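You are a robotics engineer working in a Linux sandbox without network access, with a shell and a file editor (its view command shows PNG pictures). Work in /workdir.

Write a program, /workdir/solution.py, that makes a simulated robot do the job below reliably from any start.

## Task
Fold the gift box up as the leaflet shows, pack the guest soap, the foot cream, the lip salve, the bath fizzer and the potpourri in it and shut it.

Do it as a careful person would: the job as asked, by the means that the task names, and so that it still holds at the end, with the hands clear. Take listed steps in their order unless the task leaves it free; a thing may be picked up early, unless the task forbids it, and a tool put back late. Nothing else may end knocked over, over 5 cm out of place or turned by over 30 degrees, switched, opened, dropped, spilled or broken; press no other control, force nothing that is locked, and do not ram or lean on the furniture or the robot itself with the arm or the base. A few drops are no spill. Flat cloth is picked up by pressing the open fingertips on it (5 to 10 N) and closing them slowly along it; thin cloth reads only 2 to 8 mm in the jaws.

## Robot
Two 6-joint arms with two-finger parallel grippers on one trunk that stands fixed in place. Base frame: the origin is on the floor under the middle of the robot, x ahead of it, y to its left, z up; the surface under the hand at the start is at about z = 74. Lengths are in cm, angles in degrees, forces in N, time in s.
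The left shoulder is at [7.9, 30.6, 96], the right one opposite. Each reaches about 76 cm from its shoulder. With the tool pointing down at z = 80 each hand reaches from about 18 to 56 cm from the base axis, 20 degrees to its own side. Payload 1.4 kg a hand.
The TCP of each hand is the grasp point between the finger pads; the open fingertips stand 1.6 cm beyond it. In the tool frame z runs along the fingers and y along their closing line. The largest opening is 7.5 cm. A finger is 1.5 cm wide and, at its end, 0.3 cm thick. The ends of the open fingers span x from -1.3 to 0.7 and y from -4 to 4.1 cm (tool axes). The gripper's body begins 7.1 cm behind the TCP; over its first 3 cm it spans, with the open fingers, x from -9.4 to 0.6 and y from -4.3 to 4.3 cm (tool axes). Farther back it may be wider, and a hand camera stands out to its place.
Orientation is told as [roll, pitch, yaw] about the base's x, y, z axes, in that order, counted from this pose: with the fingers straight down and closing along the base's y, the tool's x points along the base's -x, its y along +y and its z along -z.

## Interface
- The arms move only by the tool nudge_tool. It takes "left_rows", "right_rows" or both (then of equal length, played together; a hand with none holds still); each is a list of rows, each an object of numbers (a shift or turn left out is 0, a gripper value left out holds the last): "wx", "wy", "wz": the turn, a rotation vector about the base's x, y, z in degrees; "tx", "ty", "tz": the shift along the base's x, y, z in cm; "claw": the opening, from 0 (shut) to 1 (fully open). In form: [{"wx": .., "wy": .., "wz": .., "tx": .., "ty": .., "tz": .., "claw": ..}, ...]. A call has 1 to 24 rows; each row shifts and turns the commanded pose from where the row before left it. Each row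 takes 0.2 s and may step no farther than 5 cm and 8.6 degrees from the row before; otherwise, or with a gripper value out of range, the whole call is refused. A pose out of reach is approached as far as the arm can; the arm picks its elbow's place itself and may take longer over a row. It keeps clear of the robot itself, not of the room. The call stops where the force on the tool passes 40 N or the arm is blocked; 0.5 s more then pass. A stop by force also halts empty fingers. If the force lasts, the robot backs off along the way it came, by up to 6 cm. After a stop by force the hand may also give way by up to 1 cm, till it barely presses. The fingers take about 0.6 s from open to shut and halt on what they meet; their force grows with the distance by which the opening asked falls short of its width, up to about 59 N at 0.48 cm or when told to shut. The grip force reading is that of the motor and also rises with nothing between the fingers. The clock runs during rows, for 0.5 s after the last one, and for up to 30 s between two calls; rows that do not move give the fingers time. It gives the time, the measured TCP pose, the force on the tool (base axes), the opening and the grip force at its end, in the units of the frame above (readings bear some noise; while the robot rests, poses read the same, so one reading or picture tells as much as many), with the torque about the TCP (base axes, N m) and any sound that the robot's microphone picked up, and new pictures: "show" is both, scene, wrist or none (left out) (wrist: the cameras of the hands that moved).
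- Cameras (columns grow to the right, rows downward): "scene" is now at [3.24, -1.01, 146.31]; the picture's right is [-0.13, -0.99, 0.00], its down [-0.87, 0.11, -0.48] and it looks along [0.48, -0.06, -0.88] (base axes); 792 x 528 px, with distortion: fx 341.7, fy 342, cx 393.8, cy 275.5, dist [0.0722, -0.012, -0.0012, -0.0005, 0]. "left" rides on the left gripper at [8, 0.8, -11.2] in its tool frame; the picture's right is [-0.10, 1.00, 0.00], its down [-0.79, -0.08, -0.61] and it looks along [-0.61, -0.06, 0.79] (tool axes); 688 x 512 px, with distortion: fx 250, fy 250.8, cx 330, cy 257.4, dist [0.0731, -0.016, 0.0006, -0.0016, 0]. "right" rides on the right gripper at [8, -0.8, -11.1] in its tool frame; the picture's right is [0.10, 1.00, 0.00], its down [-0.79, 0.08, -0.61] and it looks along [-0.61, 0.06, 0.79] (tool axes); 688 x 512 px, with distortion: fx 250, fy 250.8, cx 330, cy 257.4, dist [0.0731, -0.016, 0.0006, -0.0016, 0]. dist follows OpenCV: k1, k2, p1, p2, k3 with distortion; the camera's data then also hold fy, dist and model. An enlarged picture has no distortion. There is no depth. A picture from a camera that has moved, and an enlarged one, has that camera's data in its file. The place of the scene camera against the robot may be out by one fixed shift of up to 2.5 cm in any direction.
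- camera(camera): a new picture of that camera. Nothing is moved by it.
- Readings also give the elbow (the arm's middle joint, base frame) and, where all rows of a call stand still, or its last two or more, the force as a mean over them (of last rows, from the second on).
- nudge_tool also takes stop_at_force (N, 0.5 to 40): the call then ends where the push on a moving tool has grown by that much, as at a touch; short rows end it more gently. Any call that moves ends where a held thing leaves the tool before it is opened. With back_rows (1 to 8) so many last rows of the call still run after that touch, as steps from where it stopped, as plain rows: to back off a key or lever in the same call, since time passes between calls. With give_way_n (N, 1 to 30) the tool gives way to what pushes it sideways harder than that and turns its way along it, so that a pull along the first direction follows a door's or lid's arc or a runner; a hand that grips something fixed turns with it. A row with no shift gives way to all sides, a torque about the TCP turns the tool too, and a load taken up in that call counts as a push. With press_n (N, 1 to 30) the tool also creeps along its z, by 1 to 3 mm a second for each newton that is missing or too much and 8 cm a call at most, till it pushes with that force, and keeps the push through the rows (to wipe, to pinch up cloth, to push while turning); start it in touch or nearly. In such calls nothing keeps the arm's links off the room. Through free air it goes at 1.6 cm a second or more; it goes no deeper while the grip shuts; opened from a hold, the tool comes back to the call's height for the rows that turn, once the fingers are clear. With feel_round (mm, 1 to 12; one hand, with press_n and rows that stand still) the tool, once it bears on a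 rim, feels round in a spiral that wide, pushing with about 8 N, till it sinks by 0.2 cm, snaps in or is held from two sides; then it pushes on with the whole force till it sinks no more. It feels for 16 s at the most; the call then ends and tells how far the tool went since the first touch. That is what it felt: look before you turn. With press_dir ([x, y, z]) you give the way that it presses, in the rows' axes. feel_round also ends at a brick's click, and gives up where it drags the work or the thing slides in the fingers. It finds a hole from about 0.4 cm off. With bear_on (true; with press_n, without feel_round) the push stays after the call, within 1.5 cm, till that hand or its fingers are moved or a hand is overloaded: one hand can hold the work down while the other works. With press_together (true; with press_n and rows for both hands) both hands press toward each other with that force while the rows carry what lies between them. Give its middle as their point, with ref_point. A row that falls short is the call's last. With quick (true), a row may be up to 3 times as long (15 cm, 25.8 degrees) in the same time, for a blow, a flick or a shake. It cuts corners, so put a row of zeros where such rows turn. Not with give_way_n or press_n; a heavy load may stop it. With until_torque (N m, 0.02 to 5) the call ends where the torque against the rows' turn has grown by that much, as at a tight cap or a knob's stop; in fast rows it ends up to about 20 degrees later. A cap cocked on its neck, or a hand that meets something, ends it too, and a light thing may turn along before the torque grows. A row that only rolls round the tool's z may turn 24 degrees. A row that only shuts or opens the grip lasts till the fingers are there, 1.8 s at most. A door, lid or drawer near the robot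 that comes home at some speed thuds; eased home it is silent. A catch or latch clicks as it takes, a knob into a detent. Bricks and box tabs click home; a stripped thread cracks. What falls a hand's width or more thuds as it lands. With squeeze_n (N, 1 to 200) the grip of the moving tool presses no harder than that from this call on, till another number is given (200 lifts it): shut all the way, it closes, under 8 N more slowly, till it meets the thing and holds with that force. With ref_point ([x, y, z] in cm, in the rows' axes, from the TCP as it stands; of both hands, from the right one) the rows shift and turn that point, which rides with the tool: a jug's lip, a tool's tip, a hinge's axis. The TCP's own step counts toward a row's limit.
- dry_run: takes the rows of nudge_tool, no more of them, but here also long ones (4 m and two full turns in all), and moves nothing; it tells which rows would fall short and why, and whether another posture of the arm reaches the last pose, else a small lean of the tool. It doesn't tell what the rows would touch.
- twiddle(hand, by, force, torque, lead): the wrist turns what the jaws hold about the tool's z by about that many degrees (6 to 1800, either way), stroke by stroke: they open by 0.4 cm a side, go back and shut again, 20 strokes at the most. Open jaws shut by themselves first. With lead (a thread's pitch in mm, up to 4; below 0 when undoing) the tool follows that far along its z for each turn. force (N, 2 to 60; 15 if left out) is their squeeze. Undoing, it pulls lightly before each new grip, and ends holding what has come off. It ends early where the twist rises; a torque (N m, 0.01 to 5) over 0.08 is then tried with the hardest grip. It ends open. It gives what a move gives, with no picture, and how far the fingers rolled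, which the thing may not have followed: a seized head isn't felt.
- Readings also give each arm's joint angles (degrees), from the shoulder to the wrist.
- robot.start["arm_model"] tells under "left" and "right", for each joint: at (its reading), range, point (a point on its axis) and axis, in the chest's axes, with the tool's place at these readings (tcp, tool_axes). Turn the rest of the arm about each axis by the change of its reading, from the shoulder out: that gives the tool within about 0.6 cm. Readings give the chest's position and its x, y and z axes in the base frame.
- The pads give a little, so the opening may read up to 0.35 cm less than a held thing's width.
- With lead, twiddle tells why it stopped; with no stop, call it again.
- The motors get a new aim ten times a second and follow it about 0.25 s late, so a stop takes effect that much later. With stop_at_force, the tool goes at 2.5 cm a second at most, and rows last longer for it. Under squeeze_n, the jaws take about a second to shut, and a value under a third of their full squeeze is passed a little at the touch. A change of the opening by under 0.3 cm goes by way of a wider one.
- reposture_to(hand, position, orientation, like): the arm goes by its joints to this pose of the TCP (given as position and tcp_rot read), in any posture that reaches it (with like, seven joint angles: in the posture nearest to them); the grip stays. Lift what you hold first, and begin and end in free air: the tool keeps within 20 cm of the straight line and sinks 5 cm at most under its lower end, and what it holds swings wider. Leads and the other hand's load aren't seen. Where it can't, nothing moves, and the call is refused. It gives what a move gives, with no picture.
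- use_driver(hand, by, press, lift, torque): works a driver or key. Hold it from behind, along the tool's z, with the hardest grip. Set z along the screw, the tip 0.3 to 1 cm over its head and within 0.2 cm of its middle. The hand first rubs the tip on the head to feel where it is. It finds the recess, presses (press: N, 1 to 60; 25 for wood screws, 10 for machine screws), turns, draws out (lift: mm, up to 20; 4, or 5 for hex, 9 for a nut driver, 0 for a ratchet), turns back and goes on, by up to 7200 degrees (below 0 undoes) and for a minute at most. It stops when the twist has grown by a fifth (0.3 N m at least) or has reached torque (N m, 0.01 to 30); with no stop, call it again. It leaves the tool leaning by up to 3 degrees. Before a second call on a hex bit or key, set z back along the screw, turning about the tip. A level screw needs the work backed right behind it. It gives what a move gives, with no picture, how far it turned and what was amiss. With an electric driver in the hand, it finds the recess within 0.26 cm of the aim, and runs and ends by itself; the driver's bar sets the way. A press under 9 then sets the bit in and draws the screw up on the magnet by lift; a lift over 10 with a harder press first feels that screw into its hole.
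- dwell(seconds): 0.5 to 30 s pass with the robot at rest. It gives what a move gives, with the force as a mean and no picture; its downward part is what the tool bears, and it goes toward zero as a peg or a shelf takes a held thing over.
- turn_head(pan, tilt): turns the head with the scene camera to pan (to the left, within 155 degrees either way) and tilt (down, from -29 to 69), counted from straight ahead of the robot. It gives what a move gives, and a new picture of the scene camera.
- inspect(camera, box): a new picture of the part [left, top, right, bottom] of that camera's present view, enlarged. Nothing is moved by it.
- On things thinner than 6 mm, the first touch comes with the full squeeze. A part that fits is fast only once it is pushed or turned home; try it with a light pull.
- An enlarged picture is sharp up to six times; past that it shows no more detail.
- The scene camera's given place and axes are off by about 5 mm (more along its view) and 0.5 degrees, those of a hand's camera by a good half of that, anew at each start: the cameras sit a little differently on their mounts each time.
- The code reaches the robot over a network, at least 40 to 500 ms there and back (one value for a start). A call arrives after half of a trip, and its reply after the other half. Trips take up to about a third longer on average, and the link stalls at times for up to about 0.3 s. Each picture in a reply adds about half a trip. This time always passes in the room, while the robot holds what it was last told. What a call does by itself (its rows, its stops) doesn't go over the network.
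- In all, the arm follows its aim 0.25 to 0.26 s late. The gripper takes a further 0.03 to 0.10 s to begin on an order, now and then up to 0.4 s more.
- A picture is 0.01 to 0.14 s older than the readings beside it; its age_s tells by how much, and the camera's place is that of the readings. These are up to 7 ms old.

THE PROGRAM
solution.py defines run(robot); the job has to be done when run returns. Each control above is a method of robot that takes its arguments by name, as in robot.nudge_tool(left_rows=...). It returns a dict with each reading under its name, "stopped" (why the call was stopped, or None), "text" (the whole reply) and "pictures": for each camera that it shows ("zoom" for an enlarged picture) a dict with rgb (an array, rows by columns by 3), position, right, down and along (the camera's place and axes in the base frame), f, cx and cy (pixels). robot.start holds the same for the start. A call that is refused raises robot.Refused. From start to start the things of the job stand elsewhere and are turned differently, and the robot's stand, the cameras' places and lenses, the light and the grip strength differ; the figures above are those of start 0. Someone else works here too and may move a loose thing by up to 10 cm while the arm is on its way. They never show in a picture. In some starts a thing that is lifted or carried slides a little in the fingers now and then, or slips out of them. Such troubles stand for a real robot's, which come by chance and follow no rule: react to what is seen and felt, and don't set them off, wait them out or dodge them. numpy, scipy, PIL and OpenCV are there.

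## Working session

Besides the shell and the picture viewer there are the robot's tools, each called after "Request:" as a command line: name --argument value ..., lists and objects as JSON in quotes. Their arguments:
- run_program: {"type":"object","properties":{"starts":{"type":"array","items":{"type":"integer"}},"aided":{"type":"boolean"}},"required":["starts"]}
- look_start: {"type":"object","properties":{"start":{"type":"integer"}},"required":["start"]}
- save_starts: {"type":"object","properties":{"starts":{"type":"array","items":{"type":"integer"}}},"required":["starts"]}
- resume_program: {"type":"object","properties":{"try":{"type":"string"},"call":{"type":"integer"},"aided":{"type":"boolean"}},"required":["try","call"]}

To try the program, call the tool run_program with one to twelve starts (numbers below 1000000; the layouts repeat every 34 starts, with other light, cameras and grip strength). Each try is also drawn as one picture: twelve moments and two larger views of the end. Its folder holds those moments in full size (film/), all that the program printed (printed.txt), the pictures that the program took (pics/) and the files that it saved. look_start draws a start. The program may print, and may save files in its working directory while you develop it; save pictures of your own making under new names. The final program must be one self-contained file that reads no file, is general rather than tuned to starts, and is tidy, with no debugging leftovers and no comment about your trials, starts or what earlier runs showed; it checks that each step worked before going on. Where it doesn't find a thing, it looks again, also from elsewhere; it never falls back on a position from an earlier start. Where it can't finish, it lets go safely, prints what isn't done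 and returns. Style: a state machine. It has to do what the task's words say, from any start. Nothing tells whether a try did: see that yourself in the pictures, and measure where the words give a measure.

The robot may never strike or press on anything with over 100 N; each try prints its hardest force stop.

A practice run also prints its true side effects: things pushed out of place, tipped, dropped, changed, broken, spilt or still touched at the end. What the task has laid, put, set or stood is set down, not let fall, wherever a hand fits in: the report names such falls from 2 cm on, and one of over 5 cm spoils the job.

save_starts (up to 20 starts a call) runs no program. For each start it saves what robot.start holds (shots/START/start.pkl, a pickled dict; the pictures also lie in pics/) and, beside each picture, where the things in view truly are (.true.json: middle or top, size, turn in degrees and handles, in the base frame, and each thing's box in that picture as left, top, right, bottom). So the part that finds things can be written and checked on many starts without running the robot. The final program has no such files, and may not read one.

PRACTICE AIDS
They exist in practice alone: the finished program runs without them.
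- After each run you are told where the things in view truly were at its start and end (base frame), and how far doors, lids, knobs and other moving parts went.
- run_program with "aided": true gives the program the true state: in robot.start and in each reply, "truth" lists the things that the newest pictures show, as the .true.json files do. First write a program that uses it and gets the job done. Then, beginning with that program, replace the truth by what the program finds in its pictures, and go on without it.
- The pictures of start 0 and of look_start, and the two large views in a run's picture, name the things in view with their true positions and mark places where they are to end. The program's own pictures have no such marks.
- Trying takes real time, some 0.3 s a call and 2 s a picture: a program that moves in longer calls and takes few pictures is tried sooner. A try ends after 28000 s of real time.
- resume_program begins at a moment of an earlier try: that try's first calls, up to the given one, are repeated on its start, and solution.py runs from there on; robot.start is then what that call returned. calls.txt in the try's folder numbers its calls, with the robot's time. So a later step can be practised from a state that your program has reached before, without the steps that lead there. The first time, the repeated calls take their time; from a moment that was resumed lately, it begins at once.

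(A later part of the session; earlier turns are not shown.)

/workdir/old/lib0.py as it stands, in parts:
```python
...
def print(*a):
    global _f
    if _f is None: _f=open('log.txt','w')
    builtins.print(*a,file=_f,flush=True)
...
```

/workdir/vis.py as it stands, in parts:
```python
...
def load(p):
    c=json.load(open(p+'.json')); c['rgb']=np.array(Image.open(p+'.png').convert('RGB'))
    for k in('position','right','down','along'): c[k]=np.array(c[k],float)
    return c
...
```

```bash
cd /workdir && grep -n "def " old/steps.py && sed -n '/def raise_lid/,/def shut/p' old/steps.py | cut -c1-200
```

```text
5:    def __init__(s,b,arm,f,out,cam,along,lean=0):
7:    def dir(s,a): return s.out*cosd(a)+UP*sind(a)
8:    def pose(s,p,tilt,w=None,F=None):
11:    def outer(s,p,tilt,w,F=None,lean=None,yaw=0):
16:    def seen(s): return s.f.axes.T@(s.arm.seen_tip-s.f.centre)
17:    def st(s,t): s.b.st(t,[s.arm],s.f)
18:    def catch(s,reach,radius,H=4):
26:        def at(a,t,e,off,w,F,**k): return s.outer(pivot+s.dir(a)*(radius-off)-s.dir(90-t)*e,t,w,F,**k)
30:    def lift(s,reach,radius,slope,tilt,H=4):
38:    def held(s,hinge,a,rho=1.9): return s.pose(hinge+s.dir(a)*rho,90-a,0,0*UP)
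39:def hold(b,arm,f,p,N=14,lean=20,F=0*UP):
45:def unhold(b,arm,h=8): b.move({arm:[Aim(force=0*UP),Aim(arm.tip+h*UP)]})
47:def ear(b,arm,f,sx,sy,side,flip,b0,top,rho,u=3.0,a0=-25):
50:    def P(be,u,w=None,turn=None):
58:def front(b,arm,f):
65:    def spot(al,r=3.8): return T-.68*out*max(0,min(1,(al-60)/30))+n.dir(90+al)*(r-.68*max(0,min(1,(al-60)/30)))+n.dir(al)*.15
66:    def first(al,F,w=4): return n.pose(spot(al)-out*w/2,0,w,-F*n.dir(al))
72:def second(b,arm,f):
74:    def inner(o,z,t,w,F): return n.pose(H+o*out+z*UP+n.dir(-t)*w/2,t,w,F)
84:def push_over(b,arm,f,out,cam,along,rest=70,N=14,r=3.4,lean=15):
86:    def at(a,F): return n.pose(H+n.dir(a)*r+n.dir(a-90)*.15+.3*out,0,0,F*n.dir(a+90))
92:def seat(b,arm,f):
96:def grip_front(b,arm,f,x=0,lean=25,N=8):
100:def raise_lid(b,L,R,f):
102:    def at(a,t,w,F): return n.outer(11*Y+.15*UP+n.dir(a)*24.6-n.dir(90-t)*2.2,t,w,F)
105:    def P(bw,ld,rho=2,w=None,F=None): return n.pose(np.array([0,9.17,.15])+5.08*yz(bw)+17*yz(ld)+rho*yz(min(ld,100)),90-min(ld,100),w,F)
108:def lid_now(b):
111:def yz(a): return Y*cosd(a)+UP*sind(a)
112:def wing(b,arm,f,sx,b0,top,up=0):
114:    def P(be,s=12.5,w=None,turn=None,up=0,rho=3):
121:def flap(b,arm,f):
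123:    def P(down,fd,rho=1.8,w=None): return n.pose(np.array([0,9.17,.15])+5.08*yz(bw-down)+17.32*yz(ld-down)+rho*yz(fd),90-fd,w)
129:def scoop(n,holder,reach,tilt=35,N=10,pitch=9,heel=9.3):
138:def shut(b,L,R,f):
140:    def back(y,z,t,F=0*UP,w=7.5): return m.pose(y*Y+z*UP-m.dir(-t)*w/2,t,w,F)
141:    def fore(y,z,t,F=0*UP): return n.pose(y*Y+z*UP,t,0,F)
142:    def st(t): b.st(t,[L,R],f)
def raise_lid(b,L,R,f):
    n=Fold(b,L,f,Y,-X,2.9*X,18);scoop(n,R,35.75)
    def at(a,t,w,F): return n.outer(11*Y+.15*UP+n.dir(a)*24.6-n.dir(90-t)*2.2,t,w,F)
    b.move({L:[at(20,35,7.5,-2*Y),at(35,40,7.5,-2*Y),at(45,40,0,0*Y),STAY,STAY]},step=1.2);n.st('grip')
    n.along=2*X;n.lean=20
    def P(bw,ld,rho=2,w=None,F=None): return n.pose(np.array([0,9.17,.15])+5.08*yz(bw)+17*yz(ld)+rho*yz(min(ld,100)),90-min(ld,100),w,F)
    b.move({L:[P(55,70),P(75,90),P(90,112)]});b.hear(b.robot.dwell(seconds=6));n.st('up')
    b.move({L:[P(65,112,F=-6*yz(112)),P(42,108,F=-7*yz(108))]},step=.8);b.hear(b.robot.dwell(seconds=4));n.st('knee');b.move({L:[P(45,78,F=0*UP),Aim(width=5),STAY,P(45,78,7)]});n.st('rest')
def lid_now(b):
    b.zoom(b.box().at(0,13,5),40);b.st('lid now')
    return b.T['back wall']['now'],b.T['back wall']['now']+b.T['lid']['now']
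def yz(a): return Y*cosd(a)+UP*sind(a)
def wing(b,arm,f,sx,b0,top,up=0):
    bw,ld=lid_now(b)
    def P(be,s=12.5,w=None,turn=None,up=0,rho=3):
        d=lambda a:sx*X*cosd(a)+yz(ld+up+90)*sind(a)
        return f.aim(np.array([8.2*sx,9.17,.15])+5.08*yz(bw+up)+s*yz(ld+up)+rho*d(be),-yz(ld+up),-d(be if turn is None else turn),w)
    b.travel({arm:P(0,24,6,b0)})
    b.move({arm:[P(0,12.5,6,b0),STAY,P(b0,w=0),STAY,STAY]},step=1.5);b.st('grip',[arm],f)
    b.move({arm:[P(b0+(top-b0)*t,up=up*t) for t in np.linspace(0,1,12)[1:]]});b.hear(b.robot.dwell(seconds=7));b.st('top',[arm],f);b.zoom(f.at(0,15,12),300)
    b.move({arm:[P(88+(top-88)*t,up=up*t) for t in np.linspace(1,0,6)[1:]]+[Aim(width=1.5),STAY,P(88,24)]});b.st('rest',[arm],f)
def flap(b,arm,f):
    bw,ld=lid_now(b);n=Fold(b,arm,f,Y,-X,0*X,15)
    def P(down,fd,rho=1.8,w=None): return n.pose(np.array([0,9.17,.15])+5.08*yz(bw-down)+17.32*yz(ld-down)+rho*yz(fd),90-fd,w)
    b.travel({arm:P(0,ld,8,6)})
    b.move({arm:[P(0,ld),Aim(width=0),STAY,STAY]});n.st('grip')
    b.move({arm:[P(15*t,ld+85*t) for t in np.linspace(0,1,6)[1:]]});n.st('flap');b.zoom(f.at(0,15,12),300)
    b.move({arm:[P(0,ld+50),Aim(width=3),STAY,P(0,ld+50,8)]});n.st('rest')

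def scoop(n,holder,reach,tilt=35,N=10,pitch=9,heel=9.3):
    b,arm,out,f=n.b,n.arm,n.out,n.f
    b.travel({arm:n.outer(out*(reach+1.5)+6*UP,tilt,7.5)})
    b.move({arm:[n.outer(out*(reach+1.5)+.8*UP,tilt,7.5)]})
    tip,R=holder.tip,holder.R;Q=turn(np.cross(f.axes@out,UP)*pitch);P=f.at(-heel*out)
    b.move({holder:[Aim(force=UP),Aim(P+Q@(tip-P)+UP,Q@R),STAY]},swing=4);n.st('pitched')
    b.move({arm:[n.outer(out*(reach-2.5)+.8*UP,tilt,7.5)]},step=1);n.st('under')
    b.move({arm:[n.outer(out*(reach-2)+2*UP,tilt,7.5)],holder:[Aim(tip,R),Aim(force=-N*UP)]},step=1,swing=4);n.st('down')

def shut(b,L,R,f):
```

```bash
cd /workdir && cut -c1-230 runs/043_start35/log.txt | head -60; sed -n '/def grip_front/,/def raise_lid/p' old/steps.py | cut -c1-220; ls runs/043_start35 runs/057_start1
```

```text
[4] wall r:[-1.9 -8.4 3.1] e[0.1 0.4 0.6] r[0 -1 -1] F[0 -1 10] w0.90 g52 box[37.9, 1.2, 74.1]4 Ls=90 Rs=89 Lfe=90 Rfe=90 Lbe=86 Rbe=86 fw=90 top=80 in=100
[7] pitched l:[2. 34.3 3.1] e[-0.1 0.3 0.4] r[0 -1 0] F[0 0 2] w7.50 g0 box[37.6, 0.9, 75.9]4 t6 Ls=90 Rs=89 Lfe=90 Rfe=90 fw=90 top=79 in=101 bw=13 lid=-1 Rw=1
[8] under l:[2. 30.3 3. ] e[-0. 0.2 0.2] r[0 -1 1] F[3 4 -2] w7.50 g0 box[37.7, 0.9, 75.9]4 t6 Ls=90 Lfe=90 Rfe=90 fw=90 top=79 in=101 bw=14 lid=-1 Lw=1 Rw=1
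[9] down l:[2.1 30.9 4.2] e[0.1 0.3 0.3] r[0 -1 0] F[2 -1 -3] w7.50 g0 box[38.0, 1.1, 74.1]3 Ls=90 Lfe=90 Rfe=90 fw=90 top=80 in=100 bw=6 lid=5 Lw=1 Rw=1
[10] grip l:[1.9 27. 16. ] e[-0.2 0.2 0.3] r[0 0 0] F[0 -1 0] w0.23 g52 box[38.0, 1.1, 74.2]3 Ls=90 Rs=89 Lfe=90 Rfe=90 fw=90 top=80 in=100 bw=29 lid=14 Rw=1 flap=6
[12] up l:[1.4 3.5 23.3] e[-0.6 1.1 0.1] r[1 1 1] F[-3 7 -4] w0.20 g52 box[37.9, 1.1, 74.2]4 Ls=90 Rs=89 Lfe=90 Rfe=90 fw=90 top=80 in=100 bw=91 lid=14 Rw=1
[14] knee l:[1.6 8.6 21.5] e[-0.4 1.3 -0.5] r[3 0 1] F[2 -4 5] w0.20 g52 box[37.9, 1.1, 74.1]3 Ls=90 Rs=89 Lfe=90 Rfe=90 fw=90 top=80 in=100 bw=38 lid=63 Rw=1 flap=4
[15] rest l:[2. 18.1 27.6] e[-0. 0.3 0.1] r[0 -1 0] F[-1 -1 -4] w4.97 g0 box[37.9, 1.1, 74.1]3 Ls=90 Rs=89 Lfe=90 Rfe=90 Lbe=88 fw=90 top=80 in=100 bw=45 lid=31
[17] lid now box[37.9, 1.1, 74.1]3 Ls=90 Rs=89 Rfe=90 Lbe=88 fw=90 top=80 in=100 bw=45 lid=31 Rw=1
[19] grip l:[11.2 15.9 16.2] e[0. -0. 0.3] r[-1 -1 1] F[7 -1 1] w0.20 g53 box[37.9, 1.2, 74.1]3 Ls=90 Rs=89 Rfe=90 Rbe=87 fw=90 top=80 in=101 bw=42 lid=35
[21] top l:[6.6 12.7 17.1] e[1. -0.2 0.5] r[-1 -2 5] F[6 -2 1] w0.23 g52 MISS[25 20 94 61 83 -116] box[38.3, 1.4, 74.1]1 Ls=90 Rs=89 Rfe=90 Rbe=87 fw=90 top=80 in=101 bw=46 lid=34 Rw=142 flap=-17
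[23] rest l:[8.4 15.9 28. ] e[0.1 0.1 0.3] r[-3 -5 1] F[3 -2 2] w1.50 g0 MISS[17 29 55 86 77 -67] box[38.2, 1.4, 74.1]2 Ls=90 Rs=89 Lfe=90 Rfe=90 Lbe=88 fw=90 top=80 in=101 Rw=84 flap=-6
[25] lid now box[38.2, 1.4, 74.1]2 Ls=90 Rs=89 Rfe=90 Lbe=88 fw=90 top=80 in=101 bw=45 lid=27 Rw=84 flap=-6
[27] grip l:[-10.8 15.1 16.5] e[0.2 -0.7 0.6] r[1 -2 6] F[-3 1 -4] w0.23 g52 MISS[34 -21 138 51 81 -116] box[38.3, 1.5, 74.2]1 Ls=90 Rs=89 Rfe=90 Lbe=88 fw=90 top=80 in=101 bw=42 lid=32 Lw=25 flap=-6
[29] top l:[-5.5 15.3 16.4] e[0. -0.2 0.4] r[-1 -3 -5] F[-5 -1 -3] w0.25 g52 box[38.3, 1.4, 74.2]2 Ls=90 Rs=89 Rfe=90 fw=90 top=80 in=101 bw=45 lid=24 Lw=146 Rw=84 flap=-18
[31] rest l:[-8.3 17.7 27.9] e[0. 0.2 0.5] r[-1 0 0] F[-3 2 -3] w1.50 g0 box[38.4, 1.4, 74.1]1 Ls=90 Rs=89 Rfe=90 Lbe=88 fw=90 top=80 in=101 bw=43 lid=27 Lw=86
[33] lid now box[38.4, 1.4, 74.1]1 Ls=90 Rs=89 Rfe=90 Lbe=88 fw=90 top=80 in=101 bw=43 lid=27 Lw=86
[35] grip l:[-0.1 19.8 22.2] e[-0.1 0.3 0.3] r[0 -1 1] F[3 1 1] w0.20 g52 box[38.4, 1.4, 74.1]1 Ls=90 Rs=89 Rfe=90 fw=90 top=80 in=101 bw=42 lid=27 Lw=86 Rw=84 flap=4
[36] flap l:[-0.4 21.5 17.1] e[-0.4 -0.2 -0.5] r[-7 -2 -1] F[4 -3 0] w0.23 g52 MISS[37 40 86 86 148 45] box[38.5, 1.4, 74.1]1 Ls=90 Rs=89 Rfe=90 fw=90 top=80 in=101 bw=28 lid=26 Lw=86 Rw=84 flap=97
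[38] rest l:[0. 15. 27.3] e[0. 0.3 0.3] r[-2 -5 -4] F[-1 3 -4] w3.00 g0 MISS[37 23 70 86 123 32] box[38.5, 1.4, 74.1]0 Ls=90 Rs=89 Lfe=90 Rfe=90 fw=90 top=80 in=101 bw=42 lid=27 Lw=86 flap=50
[42] end box[38.5, 1.4, 74.1]1 Lfe=90 Lbe=88 Rbe=86 fw=90 top=79 bw=41 lid=27 Lw=86 Rw=84 flap=50
def grip_front(b,arm,f,x=0,lean=25,N=8):
    z=[sind(lean),0,-cosd(lean)]
    b.travel({arm:f.aim([x,-8.85,9],z,-X,5)})
    b.move({arm:[f.aim([x,-8.85,2.5]),Aim(width=0),STAY,STAY,f.aim(F=-N*UP)]});b.st('wall',[arm],f)
def raise_lid(b,L,R,f):
runs/043_start35:
calls.txt
film
film.png
log.txt
pics
printed.txt
solution.py

runs/057_start1:
calls.txt
film
film.png
log.txt
pics
printed.txt
solution.py
state_255_front0.pkl
state_281_front1.pkl
state_304_lock0.pkl
state_306_hand_over0.pkl
state_325_hand_over1.pkl
state_343_hand_over2.pkl
state_343_lid0.pkl
state_366_lid1.pkl
state_369_wings0.pkl
state_379_wings1.pkl
state_389_wings2.pkl
state_400_wings3.pkl
state_417_wings4.pkl
```

```bash
cd /workdir && cut -c1-230 runs/041_start35/log.txt | head -40; cat mock.py | cut -c1-240
```

```text
[4] wall r:[-1.9 -8.4 3.1] e[0.1 0.4 0.6] r[0 -1 -1] F[0 -1 10] w0.90 g52 box[37.9, 1.2, 74.1]4 Ls=90 Rs=89 Lfe=90 Rfe=90 Lbe=86 Rbe=86 fw=90 top=80 in=100
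[7] pitched l:[2.1 34.3 3.2] e[0. 0.3 0.4] r[1 -1 0] F[0 -1 2] w7.50 g0 box[37.6, 0.9, 75.9]4 t6 Ls=90 Rs=89 Lfe=90 Rfe=90 fw=90 top=79 in=101 bw=13 lid=-1 Rw=1
[8] under l:[2. 30.3 3. ] e[-0.1 0.2 0.2] r[0 -1 1] F[4 3 -2] w7.50 g0 box[37.6, 0.9, 75.9]4 t6 Ls=90 Lfe=90 Rfe=90 fw=90 top=79 in=101 bw=14 lid=-1 Lw=1 Rw=1
[9] down l:[2.1 30.9 4.2] e[0. 0.4 0.3] r[0 -1 0] F[0 -1 -2] w7.50 g0 box[38.0, 1.1, 74.1]3 Ls=90 Lfe=90 Rfe=90 fw=90 top=80 in=100 bw=6 lid=5 Lw=1 Rw=1
[10] grip l:[1.9 27. 15.9] e[-0.1 0.2 0.3] r[0 0 0] F[-2 -1 0] w0.23 g52 box[38.0, 1.1, 74.2]3 Ls=90 Rs=89 Lfe=90 Rfe=90 fw=90 top=80 in=100 bw=29 lid=14 Rw=1 flap=6
[12] up l:[1.4 3.5 23.2] e[-0.6 1.1 -0. ] r[1 1 1] F[-2 7 -4] w0.20 g52 box[38.0, 1.2, 74.2]3 Ls=90 Rs=89 Lfe=90 Rfe=90 fw=90 top=80 in=100 bw=91 lid=14 Rw=1
[14] knee l:[1.7 9.9 18.9] e[-0.3 1.4 -0.6] r[3 0 1] F[3 -4 5] w0.20 g52 box[38.0, 1.2, 74.1]3 Ls=90 Rs=89 Lfe=90 Rfe=90 fw=90 top=80 in=100 bw=8 lid=93 Rw=1 flap=6
[15] rest l:[1.9 15.5 27.8] e[-0.1 0.2 0.3] r[0 -1 0] F[-6 2 -5] w4.97 g0 box[38.0, 1.2, 74.1]3 Ls=90 Rs=89 Lfe=90 Rfe=90 Lbe=88 fw=90 top=80 in=100 bw=26 lid=49
[17] lid now box[38.0, 1.2, 74.1]3 Ls=90 Rs=89 Rfe=90 Lbe=88 Rbe=87 fw=90 top=80 in=100 bw=26 lid=49
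[19] grip l:[11.2 16.9 14.9] e[-0. -0.1 0.5] r[-1 -1 0] F[1 0 1] w0.20 g52 box[38.0, 1.2, 74.1]3 Ls=90 Rs=89 Rfe=90 Rbe=87 fw=90 top=80 in=100 bw=23 lid=53 Rw=1
[21] top l:[6.6 13.8 15.9] e[0.9 -0.3 0.6] r[-1 -2 6] F[5 -2 1] w0.23 g52 MISS[24 20 97 58 84 -116] box[38.3, 1.4, 74.1]1 Ls=90 Rs=89 Rfe=90 Rbe=87 fw=90 top=80 in=101 bw=27 lid=53 Rw=141 flap=-16
[23] rest l:[8.5 17.2 26.3] e[0.2 0.2 0. ] r[-1 -2 0] F[-4 0 -4] w1.50 g0 MISS[15 30 57 86 76 -69] box[38.2, 1.4, 74.1]2 Ls=90 Rs=89 Lfe=90 Rfe=90 Lbe=88 fw=90 top=80 in=101 Rw=83 flap=-5
[25] lid now box[38.2, 1.4, 74.1]2 Ls=90 Rs=89 Rfe=90 Lbe=88 fw=90 top=80 in=101 bw=24 lid=43 Rw=83 flap=-5
[27] grip l:[-10.7 16.9 15. ] e[0.4 -0.8 0.8] r[3 -4 11] F[-4 1 -1] w0.23 g52 MISS[30 -25 145 45 80 -116] box[38.4, 1.5, 74.2]1 Ls=90 Rs=89 Rfe=90 Lbe=88 fw=90 top=80 in=101 bw=19 lid=48 Lw=28 flap=-5
[29] top l:[-5.3 17.2 14.8] e[0.1 -0.2 0.5] r[-1 -3 -3] F[-4 -1 -1] w0.23 g52 box[38.2, 1.5, 74.1]2 Ls=90 Rs=89 Rfe=90 fw=90 top=80 in=101 bw=24 lid=42 Lw=148 Rw=83 flap=-18
[31] rest l:[-8.3 20.5 26. ] e[-0. 0.3 0.4] r[-1 0 0] F[-1 -1 -3] w1.50 g0 box[38.3, 1.5, 74.1]1 Ls=90 Rs=89 Rfe=90 Lbe=88 fw=90 top=80 in=101 bw=22 lid=43 Lw=88 flap=-1
[33] lid now box[38.3, 1.5, 74.1]1 Ls=90 Rs=89 Rfe=90 Lbe=88 fw=90 top=80 in=101 bw=22 lid=43 Lw=88 flap=-1
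[35] grip l:[-0.3 22.3 19.8] e[-0.3 0.3 0.1] r[0 0 1] F[1 1 2] w0.20 g52 box[38.3, 1.5, 74.1]1 Ls=90 Rs=89 Rfe=90 fw=90 top=80 in=101 bw=21 lid=43 Lw=88 Rw=83 flap=3
[36] flap l:[-0.4 26.7 10.7] e[-0.4 -0.1 -0.1] r[-3 -1 2] F[-3 2 2] w0.23 g52 box[38.5, 1.5, 74.1]1 Ls=90 Rs=89 Rfe=90 fw=90 top=80 in=101 bw=1 lid=33 Lw=88 Rw=83 flap=106
[38] rest l:[-0.2 17.8 25.7] e[-0.2 0.2 0.5] r[0 -1 0] F[-5 5 -3] w3.00 g0 box[38.5, 1.4, 74.1]1 Ls=90 Rs=89 Lfe=90 Rfe=90 Lbe=88 fw=90 top=80 in=101 bw=17 lid=40 flap=55
[42] end box[38.4, 1.5, 74.1]1 Lfe=90 Lbe=88 Rbe=87 fw=90 top=79 bw=16 lid=40 Lw=88 Rw=83 flap=55
# offline kinematic smoke test: python3 mock.py starts...   (no vision, no physics)
import sys,pickle,json,glob,time
from job import *
import job as J
np.set_printoptions(suppress=True,precision=1,linewidth=250)
EDGE={0:23,1:20,2:23.5,3:27.5,4:27.75,5:19.75,6:32.5,7:20,8:22.75,9:23.5,10:26,11:23,12:28,13:28,14:28,15:33,16:23,17:23,18:22,19:31}
class Robot:
    class Refused(Exception): pass
    start=pickle.load(open('/workdir/shots/1/start.pkl','rb'))
def caller():
    f=sys._getframe(2)
    while f.f_code.co_filename.endswith(('motion.py','mock.py')): f=f.f_back
    return f
class M: rows=0;notes={};gaps={};lim=9
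def send(s,rows,o):
    M.rows+=max(map(len,rows.values()))+4
    for steps in zip(*rows.values()):
        for a,st in zip(rows,steps): a.row(*st)
    for a in rows:
        a.seen_q=a.q;a.seen_tip,a.seen_R=a.chain.forward(a.q)[:2];f=caller();n=f.f_code.co_name
        a.opening=float(a.width) if a.width>0 else f.f_locals['grip'].width if 'grip' in f.f_locals else (f.f_locals['low']+f.f_locals['high'])/2 if n=='grip' else .85 if n=='pinch_front' else .2
    s.heard='click, click'
row=Arm.row;inv=Chain.inverse
def inverse(s,tip,R,q):
    r=inv(s,tip,R,q)
    if sys._getframe(1).f_code.co_name=='move':
        at,T=s.forward(r[0])[:2];k=caller().f_code.co_name+':'+str(caller().f_lineno);e=np.linalg.norm(turn_of(T@R.T))
        if e>3 and not k.startswith(('rise','release')): M.notes[k+' deg']=max(M.notes.get(k+' deg',0),round(e))
    return r
def spheres(a,q):
    at,T,_,p=a.chain.forward(q);L=lambda u,v,r,n:[np.r_[x,r] for x in np.linspace(u,v,n)];t=lambda *v:at+T@v
    o=L(p[2],p[3],5.5,8)+L(p[3],t(-4.1,0,-18.2),5,3)+L(p[4],p[4],4,1)+L(t(-4.1,0,-18.2),t(-4.1,0,-12),3.8,3)
    for y in(-2.7,2.7): o+=L(t(-7.6,y,-10.2),t(-.6,y,-10.2),2,3)
    o+=L(t(0,0,0),t(-4,0,-7),1.5,4)+L(t(0,0,-13),t(*CAMERA),1.2,3)+L(t(*CAMERA),t(*CAMERA),2.8,1)
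    return np.array(o)
NAME=['fore']*8+['j4']*3+['j5']+['j6']*3+['body']*6+['fing']*4+['cam']*4
def row2(s,q,w,F):
    o=[a for a in M.job.body.arms if a is not s][0];A,B=spheres(s,q),spheres(o,o.q)
    D=np.linalg.norm(A[:,None,:3]-B[:,:3],axis=2)-A[:,3:]-B[:,3];i,j=np.unravel_index(D.argmin(),D.shape);k=M.job.state[:6]+'.'+caller().f_code.co_name+s.name[0]
    if D.min()<M.gaps.get(k,(M.lim,))[0]: M.gaps[k]=(round(float(D.min()),1),NAME[i]+'-'+NAME[j],caller().f_lineno)
    at,T=s.chain.forward(q)[:2];c=at+T@CAMERA;b=at-12*T[:,2];k=caller().f_code.co_name+':'+str(caller().f_lineno)
    if c[0]<18.5 and c[2]<91 or b[0]<22.5 and b[2]<93: M.notes[k+' TRUNK']=(round(c[0]),round(b[0]))
    return row(s,q,w,F)
Body.send=send;Chain.inverse=inverse;Arm.row=row2
def wait(s,t): M.rows+=5*t
Body.wait=wait
class Pic:
    def __getattr__(s,k): return lambda *a,**kw:1.
Bench.look=lambda s,*a:setattr(s,'picture',Pic());Bench.measure=lambda s,h:0;Job.measure_front=lambda s:0
Packing.seek=lambda s,i:None;Packing.spot_in=lambda s,*a:True;Item.find=lambda s,*a:False;Eyes.hand=lambda s,a:None
roll=Folding.roll_side
def roll2(s,arm,sec,hinge): roll(s,arm,sec,hinge);s.box=s.box.moved([(hinge-HALF_WIDTH*sec.out)[0],0,0])
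Folding.roll_side=roll2
plan=Packing.plan
def plan2(s,arm,item,*a):
    t=time.time();r=plan(s,arm,item,*a)
    M.plans.append(f'{item.name[-5:]}{np.round(item.centre[:2]).astype(int)}'+(f'a{r[0].across}l{r[0].lean}h{r[1]%360:.0f}>{s.box.local(r[2])[:2] if s.over_base(r[2]) else np.round(r[2][:2]).astype(int)}h{r[3]%360:.0f}' if r else 'NONE')+(f
Packing.plan=plan2
def trial(n,verbose=True):
    T={}
    for f in glob.glob(f'/workdir/shots/{n}/pics/*.true.json'):
        d=json.load(open(f))
        for t in (d if isinstance(d,list) else d.get('things',d)): T[t['name']]=t
    j=Job(Robot());b=T['gift box'];j.box=Frame(*b['centre'][:2],(b['yaw']+90)%180-90,1 if abs(b['yaw'])<90 else -1);j.edge=EDGE[n]
    j.aft,j.fore=j.body.arms[::j.box.hand]
    for i in j.items: i.centre=np.r_[T[i.name]['centre'][:2],74];i.yaw=T[i.name]['yaw']
    M.job=j;M.gaps={};j.state='clear';M.rows=0;M.notes={};M.plans=[];j.park()
    while j.advance():
        if not verbose and j.state in('hand_over','pack'): j.state={'pack':'shut'}.get(j.state,'lid')
    print(n,j.state,f't={M.rows/5:.0f}',M.notes)
    print('  gaps',' '.join(f'{k}:{v[2]}={v[0]}{v[1]}' for k,v in M.gaps.items()))
    if verbose: print('    ',' '.join(' '.join(M.plans).split()).replace('[ ','['))
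if __name__=='__main__':
    for n in sys.argv[2:] or range(20): trial(int(n),sys.argv[1]=='v')
```

```bash
cd /workdir; for s in 1 2 4; do echo == $s; sed -n '/=== ears/,/=== front/p' runs/055_start$s/log.txt | grep -E "turn_ear|MEAS|release" | cut -c1-200 | head -24; done 2>&1 | head -80; ls runs | tail -15
```

```text
== 1
sed: can't read runs/055_start1/log.txt: No such file or directory
== 2
sed: can't read runs/055_start2/log.txt: No such file or directory
== 4
MEAS Ns:87/88? Nfe:-15/-14 Nbe:-14/-14 Fs:86/85? Ffe:-6/-6? Fbe:-6/-6?
[189] turn_ear:118 l[9.4 12.3 9.1] e[-0.1 -0.1 0.1] F[-3 3 0] w4.49
[191] turn_ear:119 l[9.5 12.3 3.1] e[-0.1 -0.1 0.2] F[1 0 2] w4.49
[195] turn_ear:121 l[6.9 5.9 3.] e[-0.1 0.3 0.1] r[0 -1 -3] F[5 -1 1] w0.22 box[37.1 2.3 0.] Fbe=148
[197] turn_ear:122
[198] turn_ear:123 l[5.1 8.9 3.1] e[0.1 0.1 0.2] F[3 -1 0] w0.21 Fbe=90
[200] release:113 l[4.8 9.1 9.7] e[-0.2 0.3 -0.2] F[3 -2 -2] w2.51 Fs=85 Fbe=86
[202] turn_ear:118 l[-9.9 11.5 9.1] e[-0.1 -0.1 0.1] F[4 -1 0] w4.51
[204] turn_ear:119 l[-10. 11.6 3.] e[-0.2 -0. 0.1] F[0 0 2] w4.51
[208] turn_ear:121 l[-7.7 6.7 3.] e[-0.4 0.5 0.1] F[5 -2 -1] w0.21 Nbe=151
[210] turn_ear:122
[211] turn_ear:123 l[-6.1 9. 2.9] e[-0.5 0.2 0.] F[3 -2 -1] w0.21 Nbe=91
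[213] release:113 l[-5.8 8.9 9.8] e[-0.1 0.1 -0.1] F[0 0 -2] w2.51 Ns=88 Nbe=87
MEAS Ns:86/88? Nfe:-15/-14 Nbe:87/87 Fs:86/85? Ffe:-5/-6? Fbe:85/86?
[222] turn_ear:118 r[9.7 -12.1 9.1] e[0.2 0.3 0.1] F[-11 -6 -1] w4.52
[224] turn_ear:119 r[9.4 -12.3 3.1] e[-0. 0.2 0.2] F[1 0 2] w4.52
[228] turn_ear:121 r[5.2 -6.3 2.7] e[-1.7 -0.8 -0.2] r[-1 3 7] F[1 -1 0] w0.26 box[36.3 2.3 -4.] Fs=86 Ffe=138
[230] turn_ear:122
[231] turn_ear:123 r[3.7 -9.3 3.] e[-1.3 -0.5 0.1] r[-1 3 0] F[-6 -4 1] w0.21 box[36.3 2.3 -4.]t1 Ffe=86
[233] release:113 r[4.8 -8.8 9.6] e[-0.2 0. -0.3] F[-1 0 -2] w2.51 box[36.3 2.3 -4.] Ffe=80
[235] turn_ear:118 r[-9.9 -11.6 9.] e[-0. 0. -0.] F[3 2 0] w4.51
[237] turn_ear:119 r[-11.3 -11.6 3.4] e[-1.5 -0. 0.5] r[1 4 0] F[-2 0 7] w4.52 Ns=63 Nfe=-8
[241] turn_ear:121 r[-7.4 -5.5 3.1] e[-0.1 0.7 0.2] F[1 4 0] w0.21 box[36.6 1.7 -1.] Ns=89 Nfe=154 bw=-2 lid=2
[243] turn_ear:122
053_start0
054_start0
054_start1
054_start4
054_start6
054_start7
055_start0
055_start4
055_start6
055_start7
056_start1
056_start2
056_start4
056_start7
057_start1
```

View /workdir/runs/057_start1/film.png

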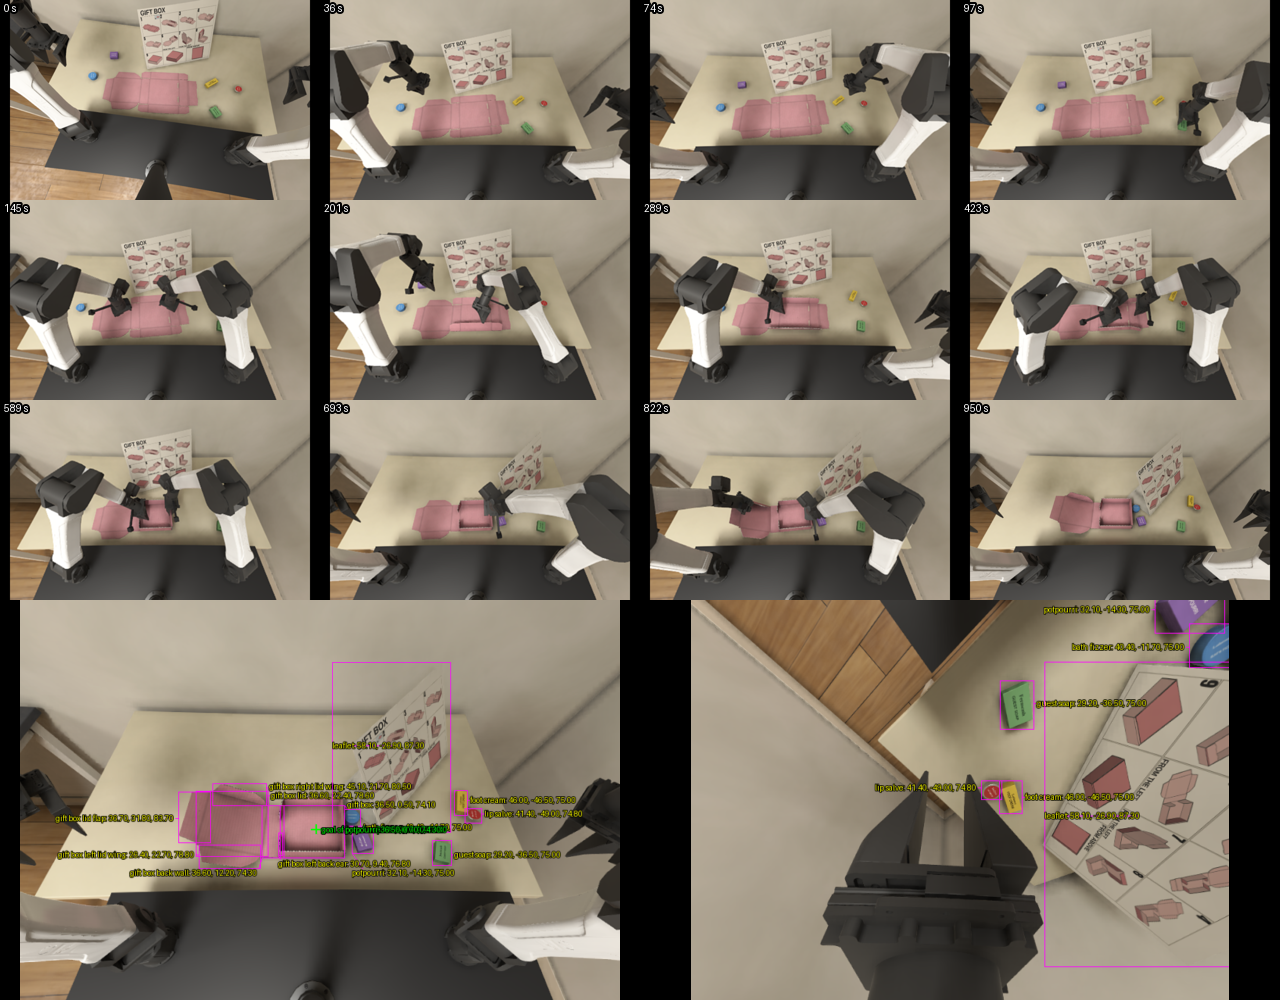

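```bash
cd /workdir && sed -n '/=== hand_over/,/=== lid/p' runs/057_start1/log.txt | cut -c1-200; sed -n 305,330p runs/057_start1/calls.txt | cut -c1-150
```

```text
=== hand_over call 306 t 608
[308] FIND ourri scene [58.7 37.6] err [0.1 0.3] 1
PLAN potpourri left across 270 lean 10 head 372 -> [33.5 -15.4] box[-3. -16.5] 285 cpu 0.5
[310] FIND ourri hand [60. 37.5] err [1.4 0.2] 1
[311] transfer:122 l[59.7 37.4 2.8] e[-0.2 -0.1 -0.3] F[14 3 -1] w7.50
[312] transfer:123 l[59.8 37.4 0.6] e[-0.1 -0.1 0.1] F[4 1 2] w4.96 ourri[58.7 37. 75.]102
[313] transfer:125 l[60.1 37.3 3.3] e[0.1 -0.2 0.8] F[-8 -2 -2] w4.96 ourri[58.9 37. 77.6]102t1
[314] fly:148 l[60.1 37.3 8.2] e[0.2 -0.2 0.4] F[-7 0 1] w4.96 ourri[56.8 36.7 80.7]102t3
[315] fly:149 l[34. -16.2 8.7] e[0.5 -0.8 0.9] F[3 -3 0] w4.96 ourri[33.2 -15.6 83.1]15t2 salve[41.6 -47.9 74.8]-1 cream[45.9 -45.5 75.]-18
[317] fly:151 l[33. -14.8 1.6] e[-0.5 0.6 -0.9] F[-3 7 0] w4.96 ourri[32.5 -14.8 76.1]15t2 salve[41.4 -49. 74.8]-7 cream[46. -46.5 75.]-16
[318] FIND ourri hand [32.9 -15.2] err [0.5 -0.4] 2
[319] transfer:133 l[32.5 -14.4 0.8] e[-0.8 0.7 -1.2] F[6 -11 -2] w4.96 ourri[32.1 -14.3 75.2]14t2
[320] transfer:134 l[32.6 -14.3 0.5] e[-0.8 0.8 -0.] F[-4 7 2] w4.96
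[321] transfer:136 l[32.7 -14.4 2.7] e[-0.7 0.7 -0.8] F[0 2 -1] w6.06
[325] FIND ourri scene [32.6 -13.9] err [0.5 0.4] 0
=== hand_over call 325 t 649
[327] FIND izzer scene [41.2 46.1] err [0.1 0.2]
PLAN bath fizzer left across 0 lean 20 head 30 -> [42.4 -13.5] box[6. -15.] 270 cpu 0.9
[329] FIND izzer hand [41.9 46.2] err [0.8 0.3]
[330] transfer:122 l[41.2 46.5 2.8] e[-0.7 0.3 -0.3] F[0 1 3] w7.46
[331] transfer:123 l[41.2 46.6 0.5] e[-0.7 0.4 -0.2] F[-1 0 4] w4.68 izzer[40.8 46.5 75.]-169
[332] transfer:125 l[40.8 46.4 2.] e[-1.1 0.2 -0.7] F[0 1 -5] w4.68 izzer[40.4 46.2 76.3]-169t1
[333] fly:148 l[41. 46.4 7.2] e[-0.9 0.2 -0.7] F[0 0 -3] w4.68 izzer[40.5 46.3 81.6]-169t1
[334] fly:149 l[41.8 -13.3 7.5] e[-0.6 0.2 -0.3] F[-7 8 -1] w4.68 izzer[40.7 -13.1 81.1]71t2
[335] fly:151 l[41.5 -13.4 1.9] e[-0.9 0.2 -0.8] F[9 -12 -2] w4.68 izzer[41.4 -14. 76.7]71t1
[336] hand:290 l[5.1 -14.6 1.5] e[-0.9 0.4 -1.1] F[2 -4 0] w4.68 izzer[40.8 -13.3 75.8]71t1
[336] FIND izzer hand False
[337] transfer:133 l[41.4 -13. 0.9] e[-1. 0.5 -1.2] F[-8 9 0] w4.68 izzer[40.8 -13.2 75.2]71t2
[338] transfer:134 l[41.5 -13.5 0.6] e[-0.9 0. -0.1] F[1 1 5] w4.68 izzer[41.1 -13.6 75.]71
[339] transfer:136 l[41.5 -13.2 3.] e[-0.9 0.3 -0.6] F[-2 2 -2] w5.80
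[343] FIND izzer scene [41.6 -13.2] err [0.5 0.4]
=== hand_over call 343 t 687
=== lid call 343 t 687
305 608.0 s nudge_tool
306 608.3 s inspect
307 610.8 s nudge_tool
308 611.1 s inspect
309 615.3 s nudge_tool
310 616.4 s nudge_tool
311 618.0 s nudge_tool
312 622.8 s nudge_tool
313 624.1 s nudge_tool
314 625.7 s nudge_tool
315 630.0 s nudge_tool
316 631.1 s nudge_tool
317 632.6 s nudge_tool
318 633.6 s nudge_tool
319 635.0 s nudge_tool
320 637.3 s nudge_tool
321 639.7 s nudge_tool
322 641.5 s nudge_tool
323 647.2 s nudge_tool
324 648.6 s nudge_tool
325 649.0 s inspect
326 650.5 s nudge_tool
327 650.9 s inspect
328 654.4 s nudge_tool
329 655.4 s nudge_tool
330 657.0 s nudge_tool
```

```bash
cd /workdir && cat > t.py <<'E'
import json,glob,numpy as np
for n in range(20):
    T={}
    for f in glob.glob(f'/workdir/shots/{n}/pics/*.true.json'):
        d=json.load(open(f))
        for t in (d if isinstance(d,list) else d.get('things',d)): T[t['name']]=t
    l=T.get('leaflet');b=T['gift box']
    print(n,'box',np.round(b['centre'][:2]).astype(int),round(b['yaw']),'leaf',l and (l['centre'],l['size'],l['yaw'],l.get('tilt')),' '.join(f"{k[-4:]}{np.round(T[k]['centre'][:2]).astype(int)}" for k in ('potpourri','bath fizzer','lip salve','guest soap','foot cream')), [k for k in T if not k.startswith(('gift','goal')) and k not in('leaflet','potpourri','bath fizzer','lip salve','guest soap','foot cream')])
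E
python3 t.py
```

```text
0 box [ 43 -14] -22 leaf None urri[28 11] zzer[49 37] alve[ 58 -39] soap[ 37 -39] ream[ 55 -49] []
1 box [37  1] 5 leaf None urri[59 37] zzer[41 46] alve[ 44 -42] soap[ 28 -29] ream[ 46 -27] []
2 box [45 -1] 28 leaf None urri[55 34] zzer[38 39] alve[ 58 -28] soap[ 56 -38] ream[ 35 -32] []
3 box [ 44 -16] -17 leaf None urri[53 29] zzer[41 26] alve[ 74 -30] soap[ 36 -46] ream[ 49 -48] []
4 box [50 -8] -24 leaf None urri[37 20] zzer[34 13] alve[ 43 -35] soap[ 41 -42] ream[ 52 -37] []
5 box [35  1] -1 leaf None urri[45 44] zzer[54 31] alve[ 50 -26] soap[ 34 -32] ream[ 51 -44] []
6 box [51  0] 16 leaf None urri[41 42] zzer[56 44] alve[ 43 -41] soap[ 69 -25] ream[ 37 -19] []
7 box [37 12] -160 leaf None urri[52 36] zzer[38 38] alve[ 61 -30] soap[ 29 -30] ream[ 38 -40] []
8 box [ 36 -16] 2 leaf None urri[38 30] zzer[54 27] alve[ 67 -35] soap[ 32 -47] ream[ 48 -42] []
9 box [42 -8] -1 leaf None urri[57 29] zzer[33 36] alve[ 37 -38] soap[ 50 -32] ream[ 29 -30] []
10 box [ 46 -20] 5 leaf None urri[43 23] zzer[36 33] alve[ 42 -50] soap[ 30 -52] ream[ 68 -37] []
11 box [ 43 -13] 44 leaf None urri[59 38] zzer[47 15] alve[ 40 -37] soap[ 30 -38] ream[ 61 -40] []
12 box [44  7] -29 leaf None urri[61 53] zzer[52 47] alve[ 33 -24] soap[ 34 -16] ream[ 48 -30] []
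13 box [ 45 -10] -25 leaf None urri[40 24] zzer[48 32] alve[ 41 -46] soap[ 56 -34] ream[ 36 -36] []
14 box [47 -8] 23 leaf None urri[66 39] zzer[46 41] alve[68 -7] soap[ 65 -44] ream[ 50 -44] []
15 box [51 -7] 8 leaf None urri[52 41] zzer[44 41] alve[ 67 -33] soap[ 40 -30] ream[ 44 -41] []
16 box [45  3] 34 leaf None urri[62 38] zzer[42 44] alve[ 61 -30] soap[ 62 -19] ream[ 61 -44] []
17 box [41 -6] 21 leaf None urri[49 38] zzer[41 51] alve[ 64 -23] soap[ 56 -32] ream[ 46 -32] []
18 box [40 -2] -13 leaf None urri[27 33] zzer[33 51] alve[ 33 -42] soap[ 46 -39] ream[ 33 -30] []
19 box [ 48 -14] 3 leaf None urri[54 27] zzer[44 44] alve[ 66 -27] soap[ 63 -44] ream[ 36 -41] []
```

```bash
cd /workdir; cat > t.py <<'E'
import cv2,glob,numpy as np
ims=[]
for n in range(20):
    im=cv2.imread(glob.glob(f'/workdir/shots/{n}/pics/*scene.png')[0])[0:330,130:660]
    im=cv2.resize(im,(398,248),interpolation=cv2.INTER_AREA);cv2.putText(im,str(n),(5,240),0,.8,(0,0,255),2);ims.append(im)
cv2.imwrite('pics/m.png',np.vstack([np.hstack(ims[i:i+4]) for i in range(0,20,4)]))
E
python3 t.py
```

```text
(no output)
```

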